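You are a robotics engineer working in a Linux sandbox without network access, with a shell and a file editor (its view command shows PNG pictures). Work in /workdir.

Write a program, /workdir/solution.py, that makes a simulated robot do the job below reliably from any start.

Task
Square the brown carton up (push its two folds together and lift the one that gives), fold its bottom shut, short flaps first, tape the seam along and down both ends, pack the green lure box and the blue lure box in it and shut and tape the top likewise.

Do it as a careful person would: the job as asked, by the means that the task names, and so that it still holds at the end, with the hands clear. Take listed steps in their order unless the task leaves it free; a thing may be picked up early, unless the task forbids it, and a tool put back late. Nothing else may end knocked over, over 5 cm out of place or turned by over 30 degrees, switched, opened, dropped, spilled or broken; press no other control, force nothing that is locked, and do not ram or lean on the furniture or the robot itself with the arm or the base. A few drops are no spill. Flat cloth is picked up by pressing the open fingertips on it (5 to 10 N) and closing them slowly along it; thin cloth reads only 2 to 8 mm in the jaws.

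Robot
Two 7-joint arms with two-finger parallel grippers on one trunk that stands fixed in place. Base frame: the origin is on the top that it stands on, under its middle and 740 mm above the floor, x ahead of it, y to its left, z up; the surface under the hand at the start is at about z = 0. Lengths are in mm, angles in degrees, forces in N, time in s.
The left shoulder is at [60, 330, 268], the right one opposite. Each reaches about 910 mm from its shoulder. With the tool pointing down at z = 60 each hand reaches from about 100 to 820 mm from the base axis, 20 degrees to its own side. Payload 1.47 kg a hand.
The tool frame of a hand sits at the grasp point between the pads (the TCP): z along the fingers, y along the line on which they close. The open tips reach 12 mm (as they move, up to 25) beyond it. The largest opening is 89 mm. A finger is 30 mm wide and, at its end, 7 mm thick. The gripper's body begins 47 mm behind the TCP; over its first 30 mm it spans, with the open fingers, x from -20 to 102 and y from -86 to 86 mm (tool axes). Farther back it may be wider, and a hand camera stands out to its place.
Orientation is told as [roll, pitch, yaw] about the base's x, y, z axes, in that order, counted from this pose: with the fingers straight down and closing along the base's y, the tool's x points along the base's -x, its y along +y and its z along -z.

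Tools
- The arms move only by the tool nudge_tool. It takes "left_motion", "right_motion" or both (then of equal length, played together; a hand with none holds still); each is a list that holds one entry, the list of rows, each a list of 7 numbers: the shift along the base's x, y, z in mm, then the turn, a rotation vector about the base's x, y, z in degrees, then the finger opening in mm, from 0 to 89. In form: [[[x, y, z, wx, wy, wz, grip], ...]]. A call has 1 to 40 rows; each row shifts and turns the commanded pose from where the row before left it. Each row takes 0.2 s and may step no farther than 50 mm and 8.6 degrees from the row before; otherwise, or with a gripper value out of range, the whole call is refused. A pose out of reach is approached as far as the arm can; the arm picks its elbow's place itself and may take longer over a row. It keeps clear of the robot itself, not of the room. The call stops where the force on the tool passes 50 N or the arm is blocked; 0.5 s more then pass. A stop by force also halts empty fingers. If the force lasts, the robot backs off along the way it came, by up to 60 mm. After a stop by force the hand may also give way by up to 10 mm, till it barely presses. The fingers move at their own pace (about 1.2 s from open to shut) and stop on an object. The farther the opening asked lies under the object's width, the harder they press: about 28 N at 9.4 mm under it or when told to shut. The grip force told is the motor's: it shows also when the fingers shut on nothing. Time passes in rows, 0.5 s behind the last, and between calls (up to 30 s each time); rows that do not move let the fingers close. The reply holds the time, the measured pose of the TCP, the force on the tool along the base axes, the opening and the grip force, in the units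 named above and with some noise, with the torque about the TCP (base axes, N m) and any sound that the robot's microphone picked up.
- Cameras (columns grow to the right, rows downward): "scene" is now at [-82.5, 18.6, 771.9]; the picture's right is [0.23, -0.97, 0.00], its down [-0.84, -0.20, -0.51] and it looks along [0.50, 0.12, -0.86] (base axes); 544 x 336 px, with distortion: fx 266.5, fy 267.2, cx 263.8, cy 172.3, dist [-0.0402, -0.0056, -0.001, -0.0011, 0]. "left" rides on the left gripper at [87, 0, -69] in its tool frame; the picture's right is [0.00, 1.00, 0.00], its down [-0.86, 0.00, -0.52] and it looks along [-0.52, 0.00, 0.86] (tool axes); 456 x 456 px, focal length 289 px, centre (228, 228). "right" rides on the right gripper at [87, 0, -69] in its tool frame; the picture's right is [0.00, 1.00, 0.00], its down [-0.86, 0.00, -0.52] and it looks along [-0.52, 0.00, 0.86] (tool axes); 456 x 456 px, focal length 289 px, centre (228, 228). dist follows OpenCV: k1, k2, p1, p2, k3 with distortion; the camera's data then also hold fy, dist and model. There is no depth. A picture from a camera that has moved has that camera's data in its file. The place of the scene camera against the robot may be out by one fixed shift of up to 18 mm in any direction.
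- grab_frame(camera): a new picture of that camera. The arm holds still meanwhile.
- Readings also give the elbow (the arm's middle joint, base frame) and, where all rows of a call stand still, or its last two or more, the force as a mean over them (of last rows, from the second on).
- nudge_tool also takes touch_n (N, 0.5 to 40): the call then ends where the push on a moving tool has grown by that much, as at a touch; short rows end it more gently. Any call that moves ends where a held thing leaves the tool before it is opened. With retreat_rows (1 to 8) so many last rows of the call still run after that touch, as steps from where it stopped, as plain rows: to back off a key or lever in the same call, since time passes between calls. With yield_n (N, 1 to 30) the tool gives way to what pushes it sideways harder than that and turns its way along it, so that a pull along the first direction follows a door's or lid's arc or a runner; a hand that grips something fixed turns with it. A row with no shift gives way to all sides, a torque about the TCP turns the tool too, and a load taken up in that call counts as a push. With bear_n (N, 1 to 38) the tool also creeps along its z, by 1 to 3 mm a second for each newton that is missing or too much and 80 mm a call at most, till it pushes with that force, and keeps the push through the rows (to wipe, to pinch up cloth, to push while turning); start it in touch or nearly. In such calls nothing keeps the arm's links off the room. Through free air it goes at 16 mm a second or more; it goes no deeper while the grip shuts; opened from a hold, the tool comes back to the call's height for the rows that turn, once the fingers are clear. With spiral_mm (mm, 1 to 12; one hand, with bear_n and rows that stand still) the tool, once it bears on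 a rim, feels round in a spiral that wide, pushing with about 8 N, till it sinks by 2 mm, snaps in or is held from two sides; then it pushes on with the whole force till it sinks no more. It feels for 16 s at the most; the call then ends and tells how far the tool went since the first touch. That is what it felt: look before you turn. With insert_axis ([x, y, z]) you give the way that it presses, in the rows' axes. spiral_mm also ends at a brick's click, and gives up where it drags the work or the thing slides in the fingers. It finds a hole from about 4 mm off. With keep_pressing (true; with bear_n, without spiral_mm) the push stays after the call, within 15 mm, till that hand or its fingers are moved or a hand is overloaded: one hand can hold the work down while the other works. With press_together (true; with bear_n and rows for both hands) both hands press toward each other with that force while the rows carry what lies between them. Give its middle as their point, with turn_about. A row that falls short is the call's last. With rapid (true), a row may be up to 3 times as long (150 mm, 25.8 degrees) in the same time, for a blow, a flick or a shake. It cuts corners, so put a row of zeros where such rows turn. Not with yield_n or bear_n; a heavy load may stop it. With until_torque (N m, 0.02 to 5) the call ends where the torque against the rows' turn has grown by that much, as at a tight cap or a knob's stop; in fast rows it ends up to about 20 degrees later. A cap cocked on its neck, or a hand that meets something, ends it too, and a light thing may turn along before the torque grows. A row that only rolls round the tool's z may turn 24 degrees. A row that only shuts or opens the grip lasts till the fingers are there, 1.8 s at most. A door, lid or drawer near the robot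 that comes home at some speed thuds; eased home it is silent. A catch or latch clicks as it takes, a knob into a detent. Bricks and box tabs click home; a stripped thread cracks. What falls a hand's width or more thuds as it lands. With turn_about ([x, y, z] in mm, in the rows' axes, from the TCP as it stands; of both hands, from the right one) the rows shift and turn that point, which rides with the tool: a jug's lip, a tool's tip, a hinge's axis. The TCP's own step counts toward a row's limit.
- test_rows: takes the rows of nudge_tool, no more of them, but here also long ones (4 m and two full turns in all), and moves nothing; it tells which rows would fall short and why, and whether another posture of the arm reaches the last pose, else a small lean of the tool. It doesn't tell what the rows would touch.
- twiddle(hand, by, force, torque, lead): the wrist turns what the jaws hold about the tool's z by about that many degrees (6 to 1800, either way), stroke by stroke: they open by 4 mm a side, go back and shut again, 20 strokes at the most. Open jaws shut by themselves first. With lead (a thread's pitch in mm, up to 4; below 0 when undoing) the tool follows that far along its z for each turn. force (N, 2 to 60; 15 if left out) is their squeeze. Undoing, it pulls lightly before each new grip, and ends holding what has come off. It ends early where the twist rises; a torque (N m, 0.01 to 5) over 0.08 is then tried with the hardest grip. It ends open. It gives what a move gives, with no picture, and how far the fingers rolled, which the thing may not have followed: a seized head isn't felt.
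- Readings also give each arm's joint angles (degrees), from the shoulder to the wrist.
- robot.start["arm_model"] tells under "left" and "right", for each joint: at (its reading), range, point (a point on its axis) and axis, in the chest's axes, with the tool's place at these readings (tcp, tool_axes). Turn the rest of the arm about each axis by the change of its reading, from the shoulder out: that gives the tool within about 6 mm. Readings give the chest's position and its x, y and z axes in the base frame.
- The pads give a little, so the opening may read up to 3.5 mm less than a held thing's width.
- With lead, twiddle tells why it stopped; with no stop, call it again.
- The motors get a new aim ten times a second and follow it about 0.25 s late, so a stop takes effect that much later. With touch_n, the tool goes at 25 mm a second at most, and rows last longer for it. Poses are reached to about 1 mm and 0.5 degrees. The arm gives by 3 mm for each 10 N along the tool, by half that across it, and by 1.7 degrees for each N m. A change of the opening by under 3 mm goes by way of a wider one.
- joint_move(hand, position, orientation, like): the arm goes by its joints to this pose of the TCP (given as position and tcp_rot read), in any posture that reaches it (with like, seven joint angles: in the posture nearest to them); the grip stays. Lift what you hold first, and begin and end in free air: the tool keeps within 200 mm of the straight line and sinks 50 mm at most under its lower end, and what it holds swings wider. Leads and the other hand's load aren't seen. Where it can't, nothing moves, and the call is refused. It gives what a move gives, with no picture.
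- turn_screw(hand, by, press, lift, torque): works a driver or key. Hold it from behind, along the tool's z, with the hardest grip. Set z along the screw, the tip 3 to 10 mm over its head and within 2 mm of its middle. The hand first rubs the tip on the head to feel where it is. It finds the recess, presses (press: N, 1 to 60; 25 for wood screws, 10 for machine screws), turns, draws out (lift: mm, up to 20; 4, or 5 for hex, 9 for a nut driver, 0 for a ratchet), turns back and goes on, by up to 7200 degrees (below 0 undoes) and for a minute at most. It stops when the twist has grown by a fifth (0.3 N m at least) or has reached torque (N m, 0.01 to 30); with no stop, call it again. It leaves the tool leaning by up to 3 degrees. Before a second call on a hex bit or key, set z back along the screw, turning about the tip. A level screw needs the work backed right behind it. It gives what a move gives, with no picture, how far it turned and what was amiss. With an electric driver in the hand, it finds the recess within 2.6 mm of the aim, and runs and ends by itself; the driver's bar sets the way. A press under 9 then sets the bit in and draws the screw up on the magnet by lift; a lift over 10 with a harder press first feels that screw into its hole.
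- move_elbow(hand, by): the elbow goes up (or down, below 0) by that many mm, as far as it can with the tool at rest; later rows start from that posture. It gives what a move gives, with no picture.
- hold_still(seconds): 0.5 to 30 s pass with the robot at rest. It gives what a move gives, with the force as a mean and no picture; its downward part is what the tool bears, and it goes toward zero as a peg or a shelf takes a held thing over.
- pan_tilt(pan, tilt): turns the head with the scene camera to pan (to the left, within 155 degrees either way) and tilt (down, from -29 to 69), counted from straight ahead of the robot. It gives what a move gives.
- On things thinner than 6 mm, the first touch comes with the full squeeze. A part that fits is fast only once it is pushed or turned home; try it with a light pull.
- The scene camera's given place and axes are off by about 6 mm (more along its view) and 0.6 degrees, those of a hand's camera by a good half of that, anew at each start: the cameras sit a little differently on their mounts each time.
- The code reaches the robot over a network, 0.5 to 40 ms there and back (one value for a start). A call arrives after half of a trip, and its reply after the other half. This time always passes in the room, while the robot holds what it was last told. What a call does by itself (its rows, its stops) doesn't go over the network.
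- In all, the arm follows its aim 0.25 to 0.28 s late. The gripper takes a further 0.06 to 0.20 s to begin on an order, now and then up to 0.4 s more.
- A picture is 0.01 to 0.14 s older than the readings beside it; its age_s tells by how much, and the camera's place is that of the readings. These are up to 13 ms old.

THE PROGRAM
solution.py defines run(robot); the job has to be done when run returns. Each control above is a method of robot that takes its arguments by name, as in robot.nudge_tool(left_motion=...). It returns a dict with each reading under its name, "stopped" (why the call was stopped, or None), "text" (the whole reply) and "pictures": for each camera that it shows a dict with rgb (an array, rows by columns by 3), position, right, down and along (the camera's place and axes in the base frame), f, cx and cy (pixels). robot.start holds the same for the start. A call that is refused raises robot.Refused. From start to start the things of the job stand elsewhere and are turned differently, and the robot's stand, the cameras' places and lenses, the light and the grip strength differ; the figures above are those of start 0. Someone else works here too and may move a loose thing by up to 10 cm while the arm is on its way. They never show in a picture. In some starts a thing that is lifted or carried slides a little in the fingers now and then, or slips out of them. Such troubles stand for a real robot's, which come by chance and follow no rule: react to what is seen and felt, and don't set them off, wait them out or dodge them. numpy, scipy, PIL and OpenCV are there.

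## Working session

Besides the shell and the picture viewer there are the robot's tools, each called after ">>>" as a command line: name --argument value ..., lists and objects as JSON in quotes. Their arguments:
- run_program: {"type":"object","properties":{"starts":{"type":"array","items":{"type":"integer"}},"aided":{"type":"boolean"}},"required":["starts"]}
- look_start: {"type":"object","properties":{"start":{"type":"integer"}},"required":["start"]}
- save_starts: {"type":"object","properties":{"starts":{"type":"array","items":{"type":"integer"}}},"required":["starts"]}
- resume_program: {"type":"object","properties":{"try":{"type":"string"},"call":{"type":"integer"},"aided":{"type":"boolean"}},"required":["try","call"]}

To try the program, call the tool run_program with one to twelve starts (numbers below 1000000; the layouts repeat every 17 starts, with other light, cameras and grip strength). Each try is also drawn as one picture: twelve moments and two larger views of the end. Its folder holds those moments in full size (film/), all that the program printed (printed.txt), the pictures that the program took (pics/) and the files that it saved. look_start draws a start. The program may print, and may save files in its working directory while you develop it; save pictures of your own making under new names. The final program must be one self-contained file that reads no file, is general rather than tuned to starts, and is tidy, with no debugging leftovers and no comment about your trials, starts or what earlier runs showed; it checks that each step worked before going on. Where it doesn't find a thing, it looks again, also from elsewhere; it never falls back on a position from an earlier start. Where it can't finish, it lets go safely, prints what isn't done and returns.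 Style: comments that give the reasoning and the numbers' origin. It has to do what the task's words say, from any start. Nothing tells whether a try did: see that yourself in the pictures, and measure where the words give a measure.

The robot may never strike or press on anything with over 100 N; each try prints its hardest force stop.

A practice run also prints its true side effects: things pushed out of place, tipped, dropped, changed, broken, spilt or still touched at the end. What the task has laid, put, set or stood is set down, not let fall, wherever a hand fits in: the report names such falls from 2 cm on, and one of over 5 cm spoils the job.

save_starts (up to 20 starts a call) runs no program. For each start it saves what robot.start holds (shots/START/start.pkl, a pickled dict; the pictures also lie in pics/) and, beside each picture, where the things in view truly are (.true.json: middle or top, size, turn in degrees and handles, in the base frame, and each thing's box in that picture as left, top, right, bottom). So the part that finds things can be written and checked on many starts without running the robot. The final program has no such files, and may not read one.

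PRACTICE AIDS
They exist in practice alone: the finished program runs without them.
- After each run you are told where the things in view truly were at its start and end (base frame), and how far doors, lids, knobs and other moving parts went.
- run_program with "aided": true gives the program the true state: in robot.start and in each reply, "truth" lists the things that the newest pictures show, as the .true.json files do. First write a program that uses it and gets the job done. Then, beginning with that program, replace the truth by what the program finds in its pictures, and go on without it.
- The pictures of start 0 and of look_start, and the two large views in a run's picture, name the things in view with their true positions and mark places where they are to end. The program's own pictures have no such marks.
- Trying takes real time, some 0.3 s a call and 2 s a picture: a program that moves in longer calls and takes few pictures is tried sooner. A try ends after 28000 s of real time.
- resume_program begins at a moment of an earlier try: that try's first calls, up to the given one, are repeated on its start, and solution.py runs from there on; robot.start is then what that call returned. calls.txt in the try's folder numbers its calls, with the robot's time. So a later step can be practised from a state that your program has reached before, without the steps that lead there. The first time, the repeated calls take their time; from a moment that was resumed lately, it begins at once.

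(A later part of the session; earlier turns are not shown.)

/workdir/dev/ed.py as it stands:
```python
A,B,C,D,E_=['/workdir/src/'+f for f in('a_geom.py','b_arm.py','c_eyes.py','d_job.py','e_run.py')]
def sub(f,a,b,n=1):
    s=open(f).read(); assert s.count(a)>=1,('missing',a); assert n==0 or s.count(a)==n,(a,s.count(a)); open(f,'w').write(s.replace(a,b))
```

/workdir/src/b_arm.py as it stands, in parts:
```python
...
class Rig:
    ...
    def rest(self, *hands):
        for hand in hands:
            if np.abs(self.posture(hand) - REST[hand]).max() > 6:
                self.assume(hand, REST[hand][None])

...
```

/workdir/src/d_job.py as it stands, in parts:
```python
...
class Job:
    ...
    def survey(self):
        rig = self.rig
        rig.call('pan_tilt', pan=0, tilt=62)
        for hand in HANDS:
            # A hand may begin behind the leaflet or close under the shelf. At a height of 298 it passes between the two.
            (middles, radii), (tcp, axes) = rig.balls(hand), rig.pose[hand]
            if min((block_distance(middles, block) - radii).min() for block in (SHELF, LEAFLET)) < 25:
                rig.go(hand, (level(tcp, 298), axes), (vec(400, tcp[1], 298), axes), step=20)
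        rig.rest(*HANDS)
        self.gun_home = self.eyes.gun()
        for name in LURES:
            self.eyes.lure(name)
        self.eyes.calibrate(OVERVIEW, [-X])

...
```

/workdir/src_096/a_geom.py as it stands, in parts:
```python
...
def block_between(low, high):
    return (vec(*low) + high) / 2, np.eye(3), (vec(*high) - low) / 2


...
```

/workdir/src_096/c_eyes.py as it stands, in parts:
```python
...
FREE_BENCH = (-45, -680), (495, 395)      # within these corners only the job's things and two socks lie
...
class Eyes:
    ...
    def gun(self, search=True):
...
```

```bash
cd /workdir/dev; for s in 137 4 122 120; do head -8 ../runs/100_start$s/log.txt | cut -c1-170; done; cat ../src/c_eyes.py | sed -n 1,420p
```

```text
===== 0 look over the bench call 0
#1 1s pan_t   
#2 6s nudge R [ 400 -330  298] F[-0.5  0.   0.7] w88.8   
#3 9s joint L [301 445 330] F[-0.3  0.5  0.1] w88.7 q[ 32 -56 -33 133 -27  96   7]   
#4 12s joint R [ 288 -185  154] F[ 0.3 -0.1  1.2] w88.8 q[-29   5  64 129  -5  89 -84]   
#5 15s joint R [ 344 -478  344] F[-0.1  0.5 -0.2] w88.8 q[ 15 -38 -30 126 -17  87  -7]   
#6 15s pic right blue@[270,210,16]y-160t0 bw:178.0 green@[79,181,16]y120t0 redt@[214,-524,29]y13t0
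   > find_gun (0.84 [ 212.5 -524.     0. ] y12.8)
===== 0 look over the bench call 0
#1 1s pan_t   
#2 5s joint L [302 446 330] F[-0.1  1.2 -0.2] w88.7 q[ 33 -56 -34 133 -27  96   7]   
#3 8s joint R [ 344 -478  345] F[-0.3  0.   0.2] w88.7 q[ 14 -38 -29 126 -16  87  -7]   
#4 8s pic right blue@[106,224,16]y7t0 bw:178.0 green@[215,125,16]y-12t0 redt@[222,-504,29]y16t0
   > find_gun (0.88 [ 224.5 -501.4    0. ] y15.7)
#5 8s pic scene blue@[106,224,16]y7t0 bw:178.0 green@[215,125,16]y-12t0 redt@[222,-504,29]y16t0
   > find_lure green (0.92 [215.4 121.8  16. ] y170.0)
===== 0 look over the bench call 0
#1 1s pan_t   
#2 3s nudge L [399  34 298] F[-0.3 -0.1  0. ] w88.8   
#3 7s joint L [301 446 331] F[ 1.3 -1.2  0.6] w88.8 q[ 32 -56 -33 133 -27  96   7]   
#4 10s joint R [ 344 -478  345] F[0.4 1.1 0. ] w88.7 q[ 13 -37 -29 125 -16  87  -8]   
#5 10s pic right blue@[188,212,16]y109t0 green@[201,44,16]y-157t0 redt@[239,-555,29]y17t0
   > find_gun (0.84 [ 238.3 -554.3    0. ] y17.0)
#6 10s pic scene blue@[188,212,16]y109t0 green@[201,44,16]y-157t0 redt@[239,-555,29]y17t0
===== 0 look over the bench call 0
#1 1s pan_t   
#2 2s nudge L [400 240 299] F[0.2 0.4 0.2] w88.8   
#3 6s nudge R [ 400 -330  299] F[-0.4 -0.3 -0.1] w88.9   
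#4 9s joint L [302 446 331] F[ 1.   0.2 -0.2] w88.8 q[ 32 -56 -34 133 -27  96   7]   
#5 12s joint R [ 269 -188  148] F[ 0.1 -0.4  0.3] w88.9 q[-21  13  63 127 -12  95 -76]   
#6 14s joint R [ 344 -479  344] F[-0.5 -0.1 -0.6] w88.9 q[ 14 -38 -29 126 -16  86  -8]   
#7 14s pic right blue@[270,210,16]y-160t0 bw:178.0 green@[79,181,16]y120t0 redt@[214,-524,29]y13t0

# ---------------------------------------------------------------------------------------------
# Seeing: each thing is found by fitting its outline to the pixels of its colour
# ---------------------------------------------------------------------------------------------

FREE_BENCH = (-45, -680), (495, 395)      # within these corners only the job's things and two socks lie
USUAL_BENCH = vec(.12, -.17)              # its tint under these lamps
LOOKOUTS = [(LEFT, vec(230, 200, 430)), (LEFT, vec(300, -35, 500)), (RIGHT, vec(250, -250, 430)), (RIGHT, vec(230, -480, 430))]
NOT_CARTON = ('gun', *LURES)              # the roll and the labels look a little like card
NOT_GUN = ('carton', *LURES)
SKEWS = (-45, -25, 0, 25, 45)
BALL = np.array([unit(v) for v in itertools.product((-1, 0, 1), repeat=3) if any(v)]) * 1.05


def ramp(values, low, high):
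    return np.clip((values - low) / (high - low), 0, 1).astype(np.float32)


def ring(middle, radius):
    return middle + radius * np.array([heading(angle) for angle in range(0, 360, 15)])


def sleeve(skew=0., short=0., far=0., near=0., lower=0.):
    """The corners of the carton's walls and flaps about its middle, with the walls upright.

    The upper flaps are folded in by the angles short, far and near, and the lower ones by lower."""
    across = rot(Z, -skew) @ X
    panels = []
    for side in (1, -1):
        for middle, run, crease, angle in ((across * side * SHORT / 2, Y * LONG / 2, LONG_CREASE, far if side > 0 else near),
                                           (Y * side * LONG / 2, across * SHORT / 2, SHORT_CREASE, short)):
            out = unit(np.cross(run, Z))
            out *= np.sign(out @ middle)
            bend = [middle + out * CARD / 2 + Z * crease * up for up in (-1, 1)]
            edge = [at + FLAP * (Z * up * cos(fold) - out * sin(fold)) for at, up, fold in zip(bend, (-1, 1), (lower, angle))]
            for one, other in ((edge[0], bend[0]), bend, (bend[1], edge[1])):
                thick = unit(np.cross(run, other - one)) * CARD / 2
                panels.append([end + a * run + b * thick for end in (one, other) for a in (-1, 1) for b in (-1, 1)])
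    return np.array(panels)


def standing_shape(x, y, yaw, skew, waist, flaps):
    return sleeve(skew, *flaps, 90 * (waist < HALF_OPEN)) @ rot(Z, yaw - 90).T + vec(x, y, waist)


def lying_shape(x, y, yaw, opened):
    """On a long wall, with the left fold at x, y."""
    fold = rot(Z, opened - 90) @ X * -SHORT / 2 + Y * LONG / 2
    across = heading(yaw)
    return (sleeve(90 - opened) - fold) @ np.array([Z, across, np.cross(Z, across)]) + vec(x, y, CARD)


def gun_parts(origin, axes):
    """The gun's hub and handle, which are red, then its roll, its roller and the tape between those."""
    def drum(middle, radius):
        return np.vstack([ring(level(middle, z), radius) for z in (4, ROLL_TOP)])

    parts = [ring(ROLL_AT + Z * ROLL_TOP, HUB_RADIUS), block_corners((HANDLE_AT, np.eye(3), HANDLE_SIZE / 2)),
             drum(ROLL_AT, ROLL_RADIUS), drum(ROLLER_AT, ROLLER_RADIUS), np.vstack([drum(end, 1) for end in TAPE_RUN])]
    return [origin + part @ axes.T for part in parts]


class View:
    """One picture without lens distortion. Its tints are the log ratios of red and blue to green."""

    def __init__(self, picture):
        rgb = picture['rgb'].astype(np.float32)
        self.position = vec(*picture['position'])
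        self.axes = np.array([picture[axis] for axis in ('right', 'down', 'along')], float)
        self.focal = vec(picture['f'], picture.get('fy', picture['f']))
        self.centre = vec(picture['cx'], picture['cy'])
        if 'dist' in picture:
            lens = np.vstack([np.column_stack([np.diag(self.focal), self.centre - .5]), Z])
            rgb = cv2.undistort(rgb, lens, vec(*picture['dist']))
        if rgb.shape[0] > 400:      # a hand's camera is close enough to spare half its pixels
            rgb = cv2.resize(rgb, None, fx=.5, fy=.5, interpolation=cv2.INTER_AREA)
            self.focal, self.centre = self.focal / 2, self.centre / 2
        logs = np.log(rgb + 4)      # the 4 keeps the grain of dark pixels from looking coloured
        self.light, self.tint = logs.mean(axis=2), logs[..., [0, 2]] - logs[..., [1]]
        self.size = np.array(rgb.shape[1::-1])
        self.seen = np.ones_like(self.light)

    def project(self, points):
        local = (points - self.position) @ self.axes.T
        return np.clip(local[..., :2] / np.maximum(local[..., 2:], 10) * self.focal + self.centre, -2000, 2000)

    def on_plane(self, height):
        """Where each pixel's ray meets a level plane."""
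        pixels = np.stack(np.meshgrid(*map(np.arange, self.size)), axis=-1) + .5
        rays = (pixels - self.centre) / self.focal @ self.axes[:2] + self.axes[2]
        return self.position + rays * (height - self.position[2]) / np.minimum(rays[..., 2:], -1e-3)

    def over_bench(self, height=0.):
        places = self.on_plane(height)[..., :2]
        return ((places > FREE_BENCH[0]) & (places < FREE_BENCH[1])).all(axis=-1)

    def sample(self, layer, points):
        """A layer's values at a grid of points."""
        return cv2.remap(layer, (self.project(points) - .5).astype(np.float32), None, cv2.INTER_LINEAR)

    def paint(self, solids, low=(0, 0), high=None, fine=4):
        """How much of each pixel some convex solids cover."""
        size = (self.size if high is None else high) - np.array(low)
        canvas = np.zeros(size[::-1] * fine, np.uint8)
        for solid in solids:
            corners = np.round(((self.project(solid) - low) * fine - .5) * 16).astype(np.int32)
            cv2.fillConvexPoly(canvas, cv2.convexHull(corners), 255, cv2.LINE_8, 4)
        return cv2.resize(canvas, size.tolist(), interpolation=cv2.INTER_AREA).astype(np.float32) / 255

    def before_lens(self, solid):
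        """The part of a convex solid that lies over 30 mm before the camera; the rest has no picture."""
        depth = (solid - self.position) @ self.axes[2] - 30
        front, back = depth > 0, depth <= 0
        share = depth[front, None] / (depth[front, None] - depth[back])
        cut = solid[front, None] + share[..., None] * (solid[back] - solid[front, None])
        return np.vstack([solid[front], cut.reshape(-1, 3)])

    def hide(self, solids):
        self.seen *= 1 - self.paint(filter(len, map(self.before_lens, solids)), fine=1)

    def bench_tint(self):
        """The commonest of the paler colours that lie on the bench."""
        samples = self.tint[self.over_bench() & (self.seen > 0) & (self.light > 3.7)]
        samples = samples[(np.abs(samples - USUAL_BENCH) < .25).all(axis=1)]
        if len(samples) < 500:
            return None
        return np.median(samples[np.abs(samples - np.median(samples, axis=0)).sum(axis=1) < .15], axis=0)

    def sort_colours(self, bench):
        """Against the bench, card reads (0.3, -0.4), the gun (1.1, -0.2), tape (0.5, -1), green
        (-0.4, -0.45) and blue (-0.4, 0.45). Each ramp is centred about half way there."""
        red, blue = np.moveaxis(self.tint - bench, 2, 0)
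        # Card in the shade has the tape's tint, but only tape is brighter in red than the bench is.
        glow = self.light + self.tint @ vec(2, -1) / 3 - np.median(self.light[np.hypot(red, blue) < .1].tolist() or 0)
        self.colour = {'card': ramp(np.minimum(2.6 * red, -2 * blue), .16, .44), 'red': ramp(red + blue, .15, .55),
                       'tape': ramp(np.minimum(-blue, 2.5 * red), .5, .75) * ramp(glow, -.1, .15),
                       'green': ramp(np.minimum(-red, .1 - blue), .04, .24), 'blue': ramp(np.minimum(blue, .05 - red), .08, .28)}

    def agreement(self, solids, marked, known):
        """Overlap over union of some solids and the marked pixels near them, as far as these are known.
        It counts for less if most of their corners are out of sight."""
        painted = self.paint(solids, fine=2)
        near = cv2.dilate(painted, np.ones((15, 15))) * known
        overlap = (np.minimum(painted, marked) * near).sum() / ((np.maximum(painted, marked) * near).sum() + 20)
        return overlap * min(self.sample(self.seen, np.vstack(solids)[None]).mean() / .5, 1)

    def fit(self, shape, start, spread, marked, known, blurs=(6, 3, 1.2)):
        return fit_views([(self, shape, marked, known)], start, spread, blurs)

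    def search(self, shape, guesses, spread, marked, known, blob, tries=2):
        """Shift each guess (x, y, ...) onto a blob, and fit the likeliest. Tells the agreement and the values."""
        places = self.on_plane(np.vstack(shape(*guesses[0]))[:, 2].mean())[..., :2].reshape(-1, 2)

        def centred(guess):
            guess = vec(*guess)
            guess[:2] += np.average(places, 0, blob.ravel()) - np.vstack(shape(*guess)).mean(axis=0)[:2]
            painted = self.paint(shape(*guess), fine=1) * self.seen + 1e-9
            guess[:2] += np.clip(np.average(places, 0, blob.ravel()) - np.average(places, 0, painted.ravel()), -60, 60)
            return guess

        guesses = sorted(map(centred, guesses), key=lambda guess: -self.agreement(shape(*guess), marked, known))
        fits = [self.fit(shape, guess, spread, marked, known) for guess in guesses[:tries]]
        return max(((self.agreement(shape(*values), marked, known), values) for values in fits), key=lambda pair: pair[0])

    def largest(self, marked, height, joined=1):
        """The largest patch of marked pixels over the free bench, and its area in square mm at that height."""
        patches = (marked * self.seen > .5) & self.over_bench(height)
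        count, labels = cv2.connectedComponents(cv2.dilate(patches.astype(np.uint8), np.ones((joined, joined))))
        depth = (self.on_plane(height) - self.position) @ self.axes[2]
        areas = np.bincount(labels[patches], depth[patches] ** 3, count) / self.focal.prod() / (self.position[2] - height)
        return (patches & (labels == areas.argmax())).astype(np.float32), areas.max()

    # ----- the things -----

    def card(self):
        """Beyond the free bench, the floor and the leaflet's drawings look like card and tell nothing."""
        # Mixed pixels lean to the brighter bench, which moves an outline in by half a pixel.
        marked = (self.colour['card'] + cv2.dilate(self.colour['card'], cv2.getStructuringElement(cv2.MORPH_CROSS, (3, 3)))) / 2
        return marked, self.seen * np.where(self.over_bench(), 1, 1 - marked).astype(np.float32)

    def find_lying(self, guesses):
        """guesses are pairs of a yaw and an angle of opening."""
        marked, known = self.card()
        blob, area = self.largest(marked * known, 10)
        if area < 20000:
            return 0, None, None, None
        flat = max(opened for _, opened in guesses) < 10
        score, (x, y, yaw, opened) = self.search(lying_shape, [(0, 0, *guess) for guess in guesses],
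                                                 (200, 200, 50, .1 if flat else 30), marked, known, blob, 3)
        fold, across = vec(x, y, 0), heading(yaw)
        if flat and self.slit(fold, across) < self.slit(fold - across * FLAT, -across):
            fold, across = fold - across * FLAT, -across
        return score, fold, across, opened

    def slit(self, fold, across):
        """How dark a line shows between the flaps, a short wall's length from a fold."""
        lengthwise = np.outer(np.r_[-110:-49:5, 50:111:5], np.cross(across, Z))
        points = fold + Z * 13 - np.outer(SHORT + np.arange(-21, 22, 1.5), across)[:, None] + lengthwise
        weights = self.sample(self.seen, points).min(axis=0)
        profile = self.sample(self.light, points) @ weights / (weights.sum() + 3)
        return ((profile[:-8] + profile[8:]) / 2 - profile[4:-4]).max()

    def find_standing(self, waist, stages, skews=(0,)):
        """The carton with its upper flaps at the likeliest of some stages. A later stage must agree clearly
        better, for card that it leaves unexplained costs nothing where the leaflet lies behind it."""
        marked, known = self.card()
        blob, area = self.largest(marked * known, 0)
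        guesses = [(0, 0, yaw, skew) for yaw in range(15, 181, 15) for skew in skews]
        best = 0, None
        for flaps in stages if area > 15000 else ():
            score, (x, y, yaw, skew) = self.search(lambda *values: standing_shape(*values, waist, flaps), guesses,
                                                   (200, 200, 50, 20 if len(skews) > 1 else 1.5), marked, known, blob)
            if score > best[0] + .04:
                best = score, Carton(vec(x, y, 0), heading(yaw % 180), waist, skew, flaps)
        return best

    def lure_near(self, place, yaws, reach, size=LURE_BOX):
        """Glare washes a lure box's colour out, so it is found by the straight edges of its top.

        reach is how far off the place it may lie, along and across itself. Tells the share of
        its rim that shows an edge, its middle and its direction."""
        length, width = (size[:2] / 4).astype(int) * 2      # in cells of 2 mm
        u, v = np.meshgrid(*[2. * np.arange(-half, half + 1) for half in (vec(length, width) + reach) // 2])
        best = []
        for yaw in yaws:
            axes = gun_axes(heading(yaw))
            grid = place + Z * size[2] / 2 + u[..., None] * axes[:, 0] + v[..., None] * axes[:, 1]
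            light, seen = self.sample(self.light, grid), self.sample(self.seen, grid)
            shares = []
            for way, window in ((0, (length - 4, 1)), (1, (1, width - 4))):
                # The label's edge lies 2 cells within the box's, and may stand in for it.
                slope = np.abs(np.gradient(cv2.blur(light, (9, 1) if way == 0 else (1, 9)), axis=way))
                edge = cv2.GaussianBlur(ramp(slope, .015, .09) * seen + .3 * (1 - seen), (0, 0), 1)
                edge, apart = cv2.blur(edge, window) + 1e-3, (width, length)[way] // 2
                shares.append(np.sqrt(np.roll(edge, apart, way) * np.roll(edge, -apart, way)))
            share = (.65 * shares[0] + .35 * shares[1])[width // 2:-width // 2, length // 2:-length // 2]
            row, column = np.unravel_index(share.argmax(), share.shape)
            best.append((share.max(), level(grid[row + width // 2, column + length // 2], place[2]), axes[:, 0]))
        return max(best, key=lambda found: found[0])

    def find_lure(self, name):
        blob, area = self.largest(self.colour[name], LURE_BOX[2], 3)
        if area < 500:
            return 0, None, None
        seed = np.average(self.on_plane(LURE_BOX[2]).reshape(-1, 3), 0, blob.ravel())
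        _, middle, along = self.lure_near(level(seed, LURE_BOX[2] / 2), range(0, 180, 5), (66, 20))
        return self.lure_near(middle, yaw_of(along) + np.arange(-4, 5), (8, 8))

    def find_gun(self):
        """The hub is a round red patch; the handle may point any way from there."""
        def shape(x, y, yaw):
            axes = gun_axes(heading(yaw))
            return gun_parts(vec(x, y, 0) - axes @ ROLL_AT, axes)[:2]

        self.hide(map(block_corners, SOCKS))        # they are as red as the gun
        marked, places = self.colour['red'], self.on_plane(ROLL_TOP)
        depth = cv2.distanceTransform(((marked * self.seen > .5) & self.over_bench(ROLL_TOP)).astype(np.uint8), cv2.DIST_L2, 5)
        radius = depth * ((places - self.position) @ self.axes[2]) / self.focal[0]
        hubs = (depth == cv2.dilate(depth, np.ones((9, 9)))) & (radius > HUB_RADIUS / 2) & (places[..., 1] < -100)
        count, _, _, pixels = cv2.connectedComponentsWithStats(cv2.dilate(hubs.astype(np.uint8), np.ones((5, 5))))
        best = 0, None, None
        for column, row in pixels[1:].round().astype(int):
            x, y, _ = places[row, column]
            yaw = max(range(0, 360, 4), key=lambda yaw: self.agreement(shape(x, y, yaw)[1:], marked, self.seen))
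            x, y, yaw = self.fit(shape, (x, y, yaw), (50, 50, 30), marked, self.seen, (3, 1.2))
            hub, handle = shape(x, y, yaw)      # a little of the handle must show, or its direction is a guess
            score = min(self.agreement([hub, handle], marked, self.seen), 5 * self.agreement([handle], marked, self.seen))
            if score > best[0]:
                best = score, vec(x, y, 0) - gun_axes(heading(yaw)) @ ROLL_AT, heading(yaw)
        return best


def fit_views(sights, start, spread, blurs):
    """The values for which shape(*values) best covers the marked pixels in some sights (view, shape, marked,
    known), by Gauss-Newton from coarse to fine. spread tells how far each value may lie from its start."""
    def outlines(values):
        return [view.project(np.vstack(shape(*values))) for view, shape, *_ in sights]

    def miss(values):
        misses = []
        for (view, shape, marked, known), (low, high) in zip(sights, corners):
            window = np.s_[low[1]:high[1], low[0]:high[0]]
            painted = view.paint(shape(*values), low, high, 4 if blur < 2 else 2)
            misses.append(cv2.GaussianBlur((painted - marked[window]) * known[window], (0, 0), blur).ravel())
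        return np.concatenate(misses).astype(float)

    start, spread = vec(*start), vec(*spread)
    values = start.copy()
    for blur in blurs:
        corners = []
        for (view, *_), outline in zip(sights, outlines(values)):
            low = np.clip(outline.min(axis=0) - 4 * blur - 4, 0, view.size - 2).astype(int)
            corners.append((low, np.clip(outline.max(axis=0) + 4 * blur + 4, low + 2, view.size).astype(int)))
        # Each value is tried by as much as shifts the outline by half the blur.
        moved = [np.abs(np.vstack(outlines(values + .1 * d)) - np.vstack(outlines(values))).max() for d in np.eye(len(values))]
        steps = np.minimum(.05 * blur / (vec(*moved) + 1e-9), spread)
        trust = .5 / blur / spread ** 2        # an edge's place is good to about 0.15 pixels
        for turn in range(8):
            if turn % 4 == 0:
                slopes = np.column_stack([miss(values + d) - miss(values - d) for d in np.diag(steps)]) / (2 * steps)
            change = np.linalg.solve(slopes.T @ slopes + np.diag(trust), slopes.T @ miss(values) + trust * (values - start))
            change /= max(np.abs(change / steps).max() / 4, 1)
            values -= change
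            if np.abs(change / steps).max() < .1:
                break
    return values


def find_fallen_gun(views):
    """The gun in any attitude, from several views. Tells their agreement, its origin and its axes."""
    body = np.vstack([*gun_parts(0, np.eye(3)), GUN_PLATE])

    def pose(x, y, *angles):
        """With the handle's middle over x, y and its lowest point on the bench."""
        axes = gun_attitude(*angles)
        return level(vec(x, y, 0) - axes @ HANDLE_AT, -(body @ axes[2]).min()), axes

    def share(points, layers):
        """How much of each row of points is marked, in the views that see it."""
        marked, seen = (sum(view.sample(layer * view.seen, points).mean(axis=-1) for view, layer in zip(views, each))
                        for each in (layers, [1] * len(views)))
        return marked / (seen + .5)

    def fitted(guess):
        def shape(*values):
            return gun_parts(*pose(*values))

        def plate(view, values):
            """Seen from below, the steel plate hides most of the gun, and is as grey as the bench."""
            origin, axes = pose(*values)
            return view.paint([origin + GUN_PLATE @ axes.T] if (view.position - origin) @ axes[:, 2] < 0 else [])

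        play = 10 if guess[3:] in LEANING else .02
        values = fit_views([(view, shape, layer, view.seen * (1 - plate(view, guess))) for view, layer in zip(views, warm)],
                           guess, (30, 30, 20, play, play), (3, 1.2))
        overlap, union = 0, 300
        for view, layer in zip(views, warm):
            painted = view.paint(shape(*values))
            near, painted = cv2.dilate(painted, np.ones((15, 15))) * view.seen, painted * (1 - plate(view, values))
            overlap, union = overlap + (np.minimum(painted, layer) * near).sum(), union + (np.maximum(painted, layer) * near).sum()
        return overlap / union - play / 200, values      # a freer fit must agree better

    for view in views:
        view.hide(map(block_corners, SOCKS))
    red = [view.colour['red'] for view in views]
    warm = [np.maximum(view.colour['red'], view.colour['card']) * view.over_bench(30) for view in views]
    # Any red pixel may be the handle's middle. Then the handle is red all along, and the roll lies at its end.
    handle = np.outer(np.linspace(-60, 45, 12), X)
    roll = np.vstack([ring(ROLL_AT + Z * z, ROLL_RADIUS - 8)[::2] for z in (8, ROLL_TOP - 4)] + [ROLLER_AT] * 6) - HANDLE_AT
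    found = []
    for resting in RESTING + LEANING:
        origin, axes = pose(0, 0, 0, *resting)
        height = (origin + axes @ HANDLE_AT)[2]
        places = np.vstack([view.on_plane(height)[(layer * view.seen > .5) & view.over_bench(height)] for view, layer in zip(views, red)])
        places = np.unique(places // 8, axis=0) * vec(8, 8, 0) + vec(4, 4, height)
        guesses = []
        for yaw in range(0, 360, 10) if len(places) else ():
            axes = gun_attitude(yaw, *resting)
            merit = share(places[:, None] + handle @ axes.T, red) * share(places[:, None] + roll @ axes.T, warm)
            guesses.append((merit.max(), (*places[merit.argmax(), :2], yaw, *resting)))
        found += [fitted(max(guesses)[1])] if guesses else []
    score, values = max(found, key=lambda pair: pair[0], default=(0, np.zeros(5)))
    return (score, *pose(*values))


def finger_solids(opening):
    """The fingers and their links in the tool's axes, a little too large."""
    return [block_corners(block_between((-x, opening / 2 + inner, low), (x, opening / 2 + outer, tip_length(opening) + high))) * vec(1, side, 1)
            for side in (1, -1) for x, inner, outer, low, high in ((17, -1, 12, -40, 2), (20, 0, 24, -70, -18), (21, 0, 42, -70, -45))]


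class Eyes:
    """Takes pictures, finds the things in them, and keeps the rig's map of the things up to date."""

    def __init__(self, rig):
        self.rig = rig
        self.bench = {}                                   # its tint in each camera
        self.correction = np.zeros(3), np.eye(3)          # of the head camera's place and axes
        self.held_offset = np.zeros(3)                    # the right camera's error at the held gun

    def picture(self, camera='scene', ignoring=(), arms=True):
        """A view in which the robot and some of the things count as unseen."""
        rig = self.rig
        if camera in HANDS and rig.width(camera) < 1.5:      # shut fingers would hide the middle of the view
            rig.set_grip(**{camera: 60})
        view = View(rig.call('grab_frame', camera=camera)['pictures'][camera])
        if camera == 'scene':
            view.position, view.axes = view.position + self.correction[0], view.axes @ self.correction[1].T
        else:
            view.seen[-24:] = 0     # the gripper's housing
        for hand in HANDS:
            tcp, axes = rig.measured(hand)
            view.hide([tcp + solid @ axes.T for solid in finger_solids(rig.width(hand))])
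            if arms:
                middles, radii = rig.arm[hand].balls(rig.posture(hand)[None], rig.load[hand])
                count = len(ARM_BALLS) if hand == camera else len(radii)
                view.hide([middle + BALL * radius for middle, radius in zip(middles[0, :count], radii)])
                view.hide([np.vstack([ring(level(rig.arm[hand].base, z), radius) for z, radius in ((0, 66), (250, 52))])])
        if arms:
            view.hide([block_corners(block_between((-100, -30, 0), (x, 30, z))) for x, z in ((15, 130), (-40, 500))])     # the mast
        view.hide([block_corners((*rig.things[name][:2], rig.things[name][2] + 3)) for name in ignoring if name in rig.things])
        if self.bench.get(camera) is None:
            self.bench[camera] = view.bench_tint()
        view.sort_colours(USUAL_BENCH if self.bench[camera] is None else self.bench[camera])
        return view

    def from_above(self, hand, place, side=X, ignoring=()):
        self.rig.travel(hand, [looking_down(place, side)])
        return self.picture(hand, ignoring)

    def seek(self, name, find, least, camera='scene', ignoring=()):
        """What find tells of a thing, once it scores high enough: first in the camera that usually
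        sees it, then from above with each empty hand, beginning where it was last."""
        rig = self.rig
        score, *found = find(self.picture(camera, ignoring))
        last = rig.things[name][0] if name in rig.things else WORK_PLACE
        for hand, place in sorted(LOOKOUTS, key=lambda lookout: np.linalg.norm(level(lookout[1] - last))):
            if score < least and not rig.holds(hand):
                score, *found = find(self.from_above(hand, place, X, ignoring))
                rig.rest(hand)
```

View /workdir/runs/100_start137/film.png

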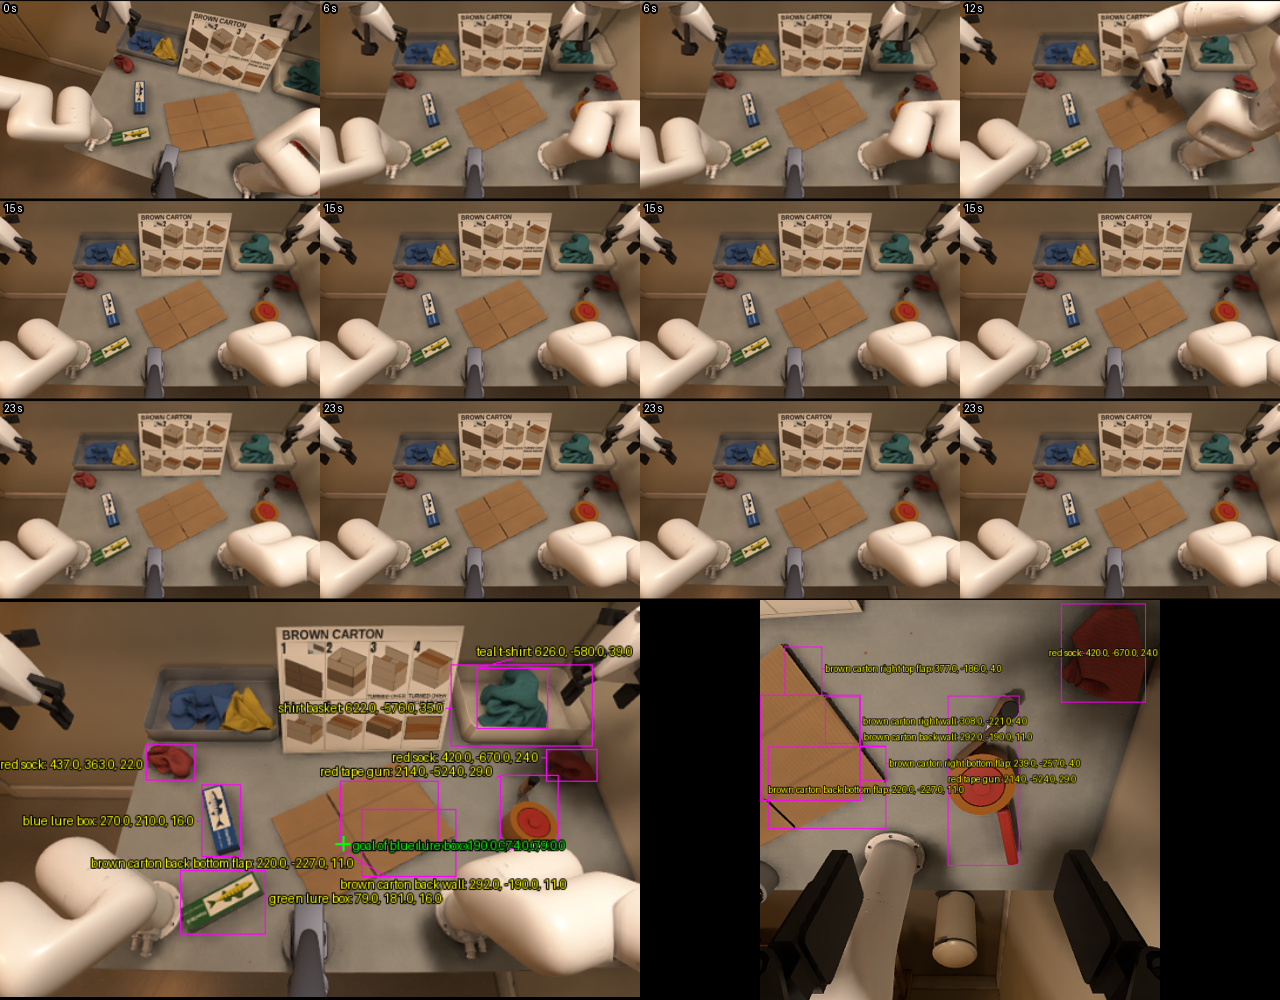

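```bash
cd /workdir/dev; PYTHONPATH=. python3 - <<'E'
from ed import *
sub(D,'''        rig.rest(*HANDS)
        self.gun_home = self.eyes.gun()
''','''        rig.things['unseen'] = block_between((*FREE_BENCH[0], 0), (*FREE_BENCH[1], 60))      # they may lie anywhere
        rig.rest(*HANDS)
        del rig.things['unseen']
        self.gun_home = self.eyes.gun()
''')
E
./b 0 99 0 h_spy.py; sed -n 420,700p ../src/c_eyes.py; cat sm
```

```text
ok
                rig.rest(hand)
        if score < least:
            raise Trouble(f'the {name} is not to be seen as it should be')
        return found

    def lying(self, opened=False):
        """The lying carton's left fold, the way to that from its other fold, and how far it has opened."""
        if opened:      # then it looks alike from both ends, but it cannot have turned far
            guesses = [(yaw, angle) for yaw in range(45, 136, 15) for angle in (10, 40, 70)]
        else:
            guesses = [(yaw, 2) for yaw in range(0, 180, 15)]
        fold, across, angle = self.seek('carton', lambda view: view.find_lying(guesses), .8, ignoring=NOT_CARTON)
        middle, axes, half = flat_block(fold, across)
        rise = Z * SHORT / 2 * sin(max(angle - 2, 0))
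        self.rig.things['carton'] = middle + rise, axes, half + rise
        return fold, across, angle

    def standing(self, waist, *stages, skews=(0,)):
        carton, = self.seek('carton', lambda view: view.find_standing(waist, stages, skews), .8, ignoring=NOT_CARTON)
        self.rig.things['carton'] = carton.block()
        return carton

    def stands(self):
        """Whether the open carton looks more like standing than like lying."""
        view = self.picture(ignoring=NOT_CARTON)
        return (view.find_standing(HALF_OPEN, [OPEN], SKEWS)[0]
                > view.find_lying([(yaw, angle) for yaw in range(15, 181, 15) for angle in (40, 70)])[0])

    def taped(self, carton):
        """For each cm along the seam, from right to left, whether tape lies on both its sides."""
        view = self.picture()
        points = np.array([[carton.at(ahead, along, carton.top) for along in range(-100, 101, 10)] for ahead in (-8, 8)])
        return view.sample(view.colour['tape'], points).min(axis=0) > .5

    def wall_up(self, carton):
        """Whether a plain wall faces up: that is evenly lit, while the inside is only half as bright as the rim."""
        view = self.picture()
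        points = np.array([[carton.at(ahead, along, carton.top) for along in range(-80, 81, 10)] for ahead in range(-60, 61, 10)])
        return np.ptp(np.median(view.sample(view.light, points), axis=1)) < .35

    def lure(self, name):
        middle, along = self.seek(name, lambda view: view.find_lure(name), .55)
        self.rig.things[name] = lure_block(middle, along)
        return middle, along

    def lure_below(self, hand, block, reach):
        """A lure box's middle and direction, if a hand's camera sees it near where it is expected.
        Its label can pass for a box on its side, so that must fit clearly better."""
        view, yaws = self.picture(hand), yaw_of(block[1][:, 0]) + np.arange(-14, 15, 2)
        flat, on_side = (view.lure_near(block[0] + Z * (size - LURE_BOX) / 2, yaws, reach, size) for size in (LURE_BOX, LURE_ON_SIDE))
        score, middle, along = on_side if on_side[0] > flat[0] + .15 else flat
        return (level(middle, block[0][2]), along) if score > .55 else None

    def lure_centred(self, hand):
        """Whether an upright hand holds a lure box within 15 mm of its middle. Then the box's end
        shows half its length away, as a step from its cold colour to the bench's warmer one."""
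        view, (tcp, tool) = self.picture(hand, arms=False), self.rig.measured(hand)
        points = tcp + np.array([[(LURE_BOX[0] / 2 + x, y, 4) for y in range(-18, 19, 2)] for x in range(-16, 17)]) @ tool.T
        warmth = cv2.blur(view.sample(cv2.blur(view.tint[..., 0], (3, 3)), points), (3, 1))
        return ramp(warmth[3:] - warmth[:-3], .08, .2).mean(axis=1).max() > .5

    def holds_lure(self, carton, name):
        """Whether a lure box shows inside the open carton, to the head camera or from above."""
        inside = block_corners((carton.at(0, 0, carton.top / 2), carton.block()[1], vec(SHORT, LONG, carton.top) / 2 - 8))

        def shows(view):
            area = (view.paint([inside]) * view.colour[name] * view.seen).sum()
            return area * np.linalg.norm(view.position - carton.middle) ** 2 / view.focal.prod() > 500

        if shows(self.picture()):
            return True
        view = self.from_above(LEFT, carton.at(0, 0, 400))
        self.rig.rest(LEFT)
        return shows(view)

    def gun(self, search=True):
        if search:
            origin, forward = self.seek('gun', View.find_gun, .65, RIGHT)
        else:
            score, origin, forward = self.picture(RIGHT).find_gun()
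            if score < .65:
                raise Trouble('the tape gun is not where it was')
        self.note_gun(origin, gun_axes(forward))
        return origin, forward

    def note_gun(self, origin, axes):
        self.rig.things['gun'] = origin + axes @ Z * ROLL_TOP / 2, axes, vec(154, 63, ROLL_TOP / 2 + 2)

    def all_round(self):
        """Views of the whole bench in which only the gun is left to be seen."""
        views = [self.picture(ignoring=NOT_GUN)]
        for hand, place in LOOKOUTS:
            views.append(self.from_above(hand, place, X, NOT_GUN))
            self.rig.rest(hand)
        return views

    def fallen_gun(self, views):
        score, origin, axes = find_fallen_gun(views)
        if score < .5:
            raise Trouble('the tape gun is not to be seen on the bench')
        self.note_gun(origin, axes)
        return origin, axes

    def held_gun(self, on_bench=False):
        """How the gun lies in the right hand, from its hub: the fingers' slant and their place on it. While
        it is still on the bench this is known, and the picture tells the camera's own error instead."""
        view, (tcp, tool) = self.picture(RIGHT, arms=False), self.rig.measured(RIGHT)
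        marked = view.colour['red']

        def hub(slant, slid, offset):
            origin, axes = gun_in_hand(slant, GUN_GRASP + X * slid)
            return gun_parts(tcp + tool @ (origin + offset), tool @ axes)[:1]

        if on_bench:
            self.held_offset = view.fit(lambda *offset: hub(GUN_SLANT, 0, offset), (0, 0, 0), (8, 8, 8), marked, view.seen)
        slant, slid = view.fit(lambda *values: hub(*values, self.held_offset), (GUN_SLANT, 0), (6, 6), marked, view.seen)
        if view.agreement(hub(slant, slid, self.held_offset), marked, view.seen) < .75:
            raise Trouble('the tape gun does not sit in the fingers as it should')
        return slant, GUN_GRASP + X * slid

    def calibrate(self, place, sides):
        """The head camera's place is only known to 20 mm. Correct it so that it sees the flat carton
        where the left hand's camera does, from a place above and on some sides of the fingers."""
        roughly = self.lying()[1]
        guesses = [(yaw_of(roughly) + turn, 2) for turn in (-15, 0, 15)]
        found = [self.from_above(LEFT, place, side, NOT_CARTON).find_lying(guesses) for side in sides]
        self.rig.rest(LEFT)
        if min(score for score, *_ in found) < .8:
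            raise Trouble('the left camera does not see the flat carton')
        middle = np.mean([fold - across * FLAT / 2 for _, fold, across, _ in found], axis=0)
        across = unit(sum(across * np.sign(across @ roughly) for _, _, across, _ in found))
        self.correction = np.zeros(3), np.eye(3)
        view = self.picture(ignoring=NOT_CARTON)
        score, seen_fold, seen_across, _ = view.find_lying(guesses)
        if score < .8 or np.linalg.norm(seen_fold - seen_across * FLAT / 2 - middle) > 50:
            raise Trouble('the cameras disagree about the flat carton')
        solids = lying_shape(*(middle + across * FLAT / 2)[:2], yaw_of(across), 2) - middle

        def correction(values):
            return values[:2] @ view.axes[:2], Rotation.from_rotvec(values[2:5], degrees=True).as_matrix()

        def shape(*values):
            shift, turn = correction(values)
            return view.position + (middle + solids * (1 + values[5]) - view.position - shift) @ turn

        # The spreads are the stated errors of the camera's place and axes. The outline's size is left
        # free, for it tells more about the picture's blur than about the camera's distance.
        self.correction = correction(view.fit(shape, np.zeros(6), (10, 10, .6, .6, .6, .03), *view.card()))
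#!/bin/bash
# summary of a batch's troubles
cd /workdir/runs; b=${1:-$(ls | sort | tail -1 | cut -c1-3)}
for d in $(ls -d ${b}_* | sort -V); do echo -n "$d: "; awk '/^=====/{s=$2} /^#/{c=$1} /TROUBLE|Traceback/{t=substr($0,9,'${W:-70}'); if(t!=p) printf "\n    [%s %s] %s",s,c,t; else printf " (again)"; p=t} /thud|snap|crack/{ } END{print ""}' $d/log.txt; done
```

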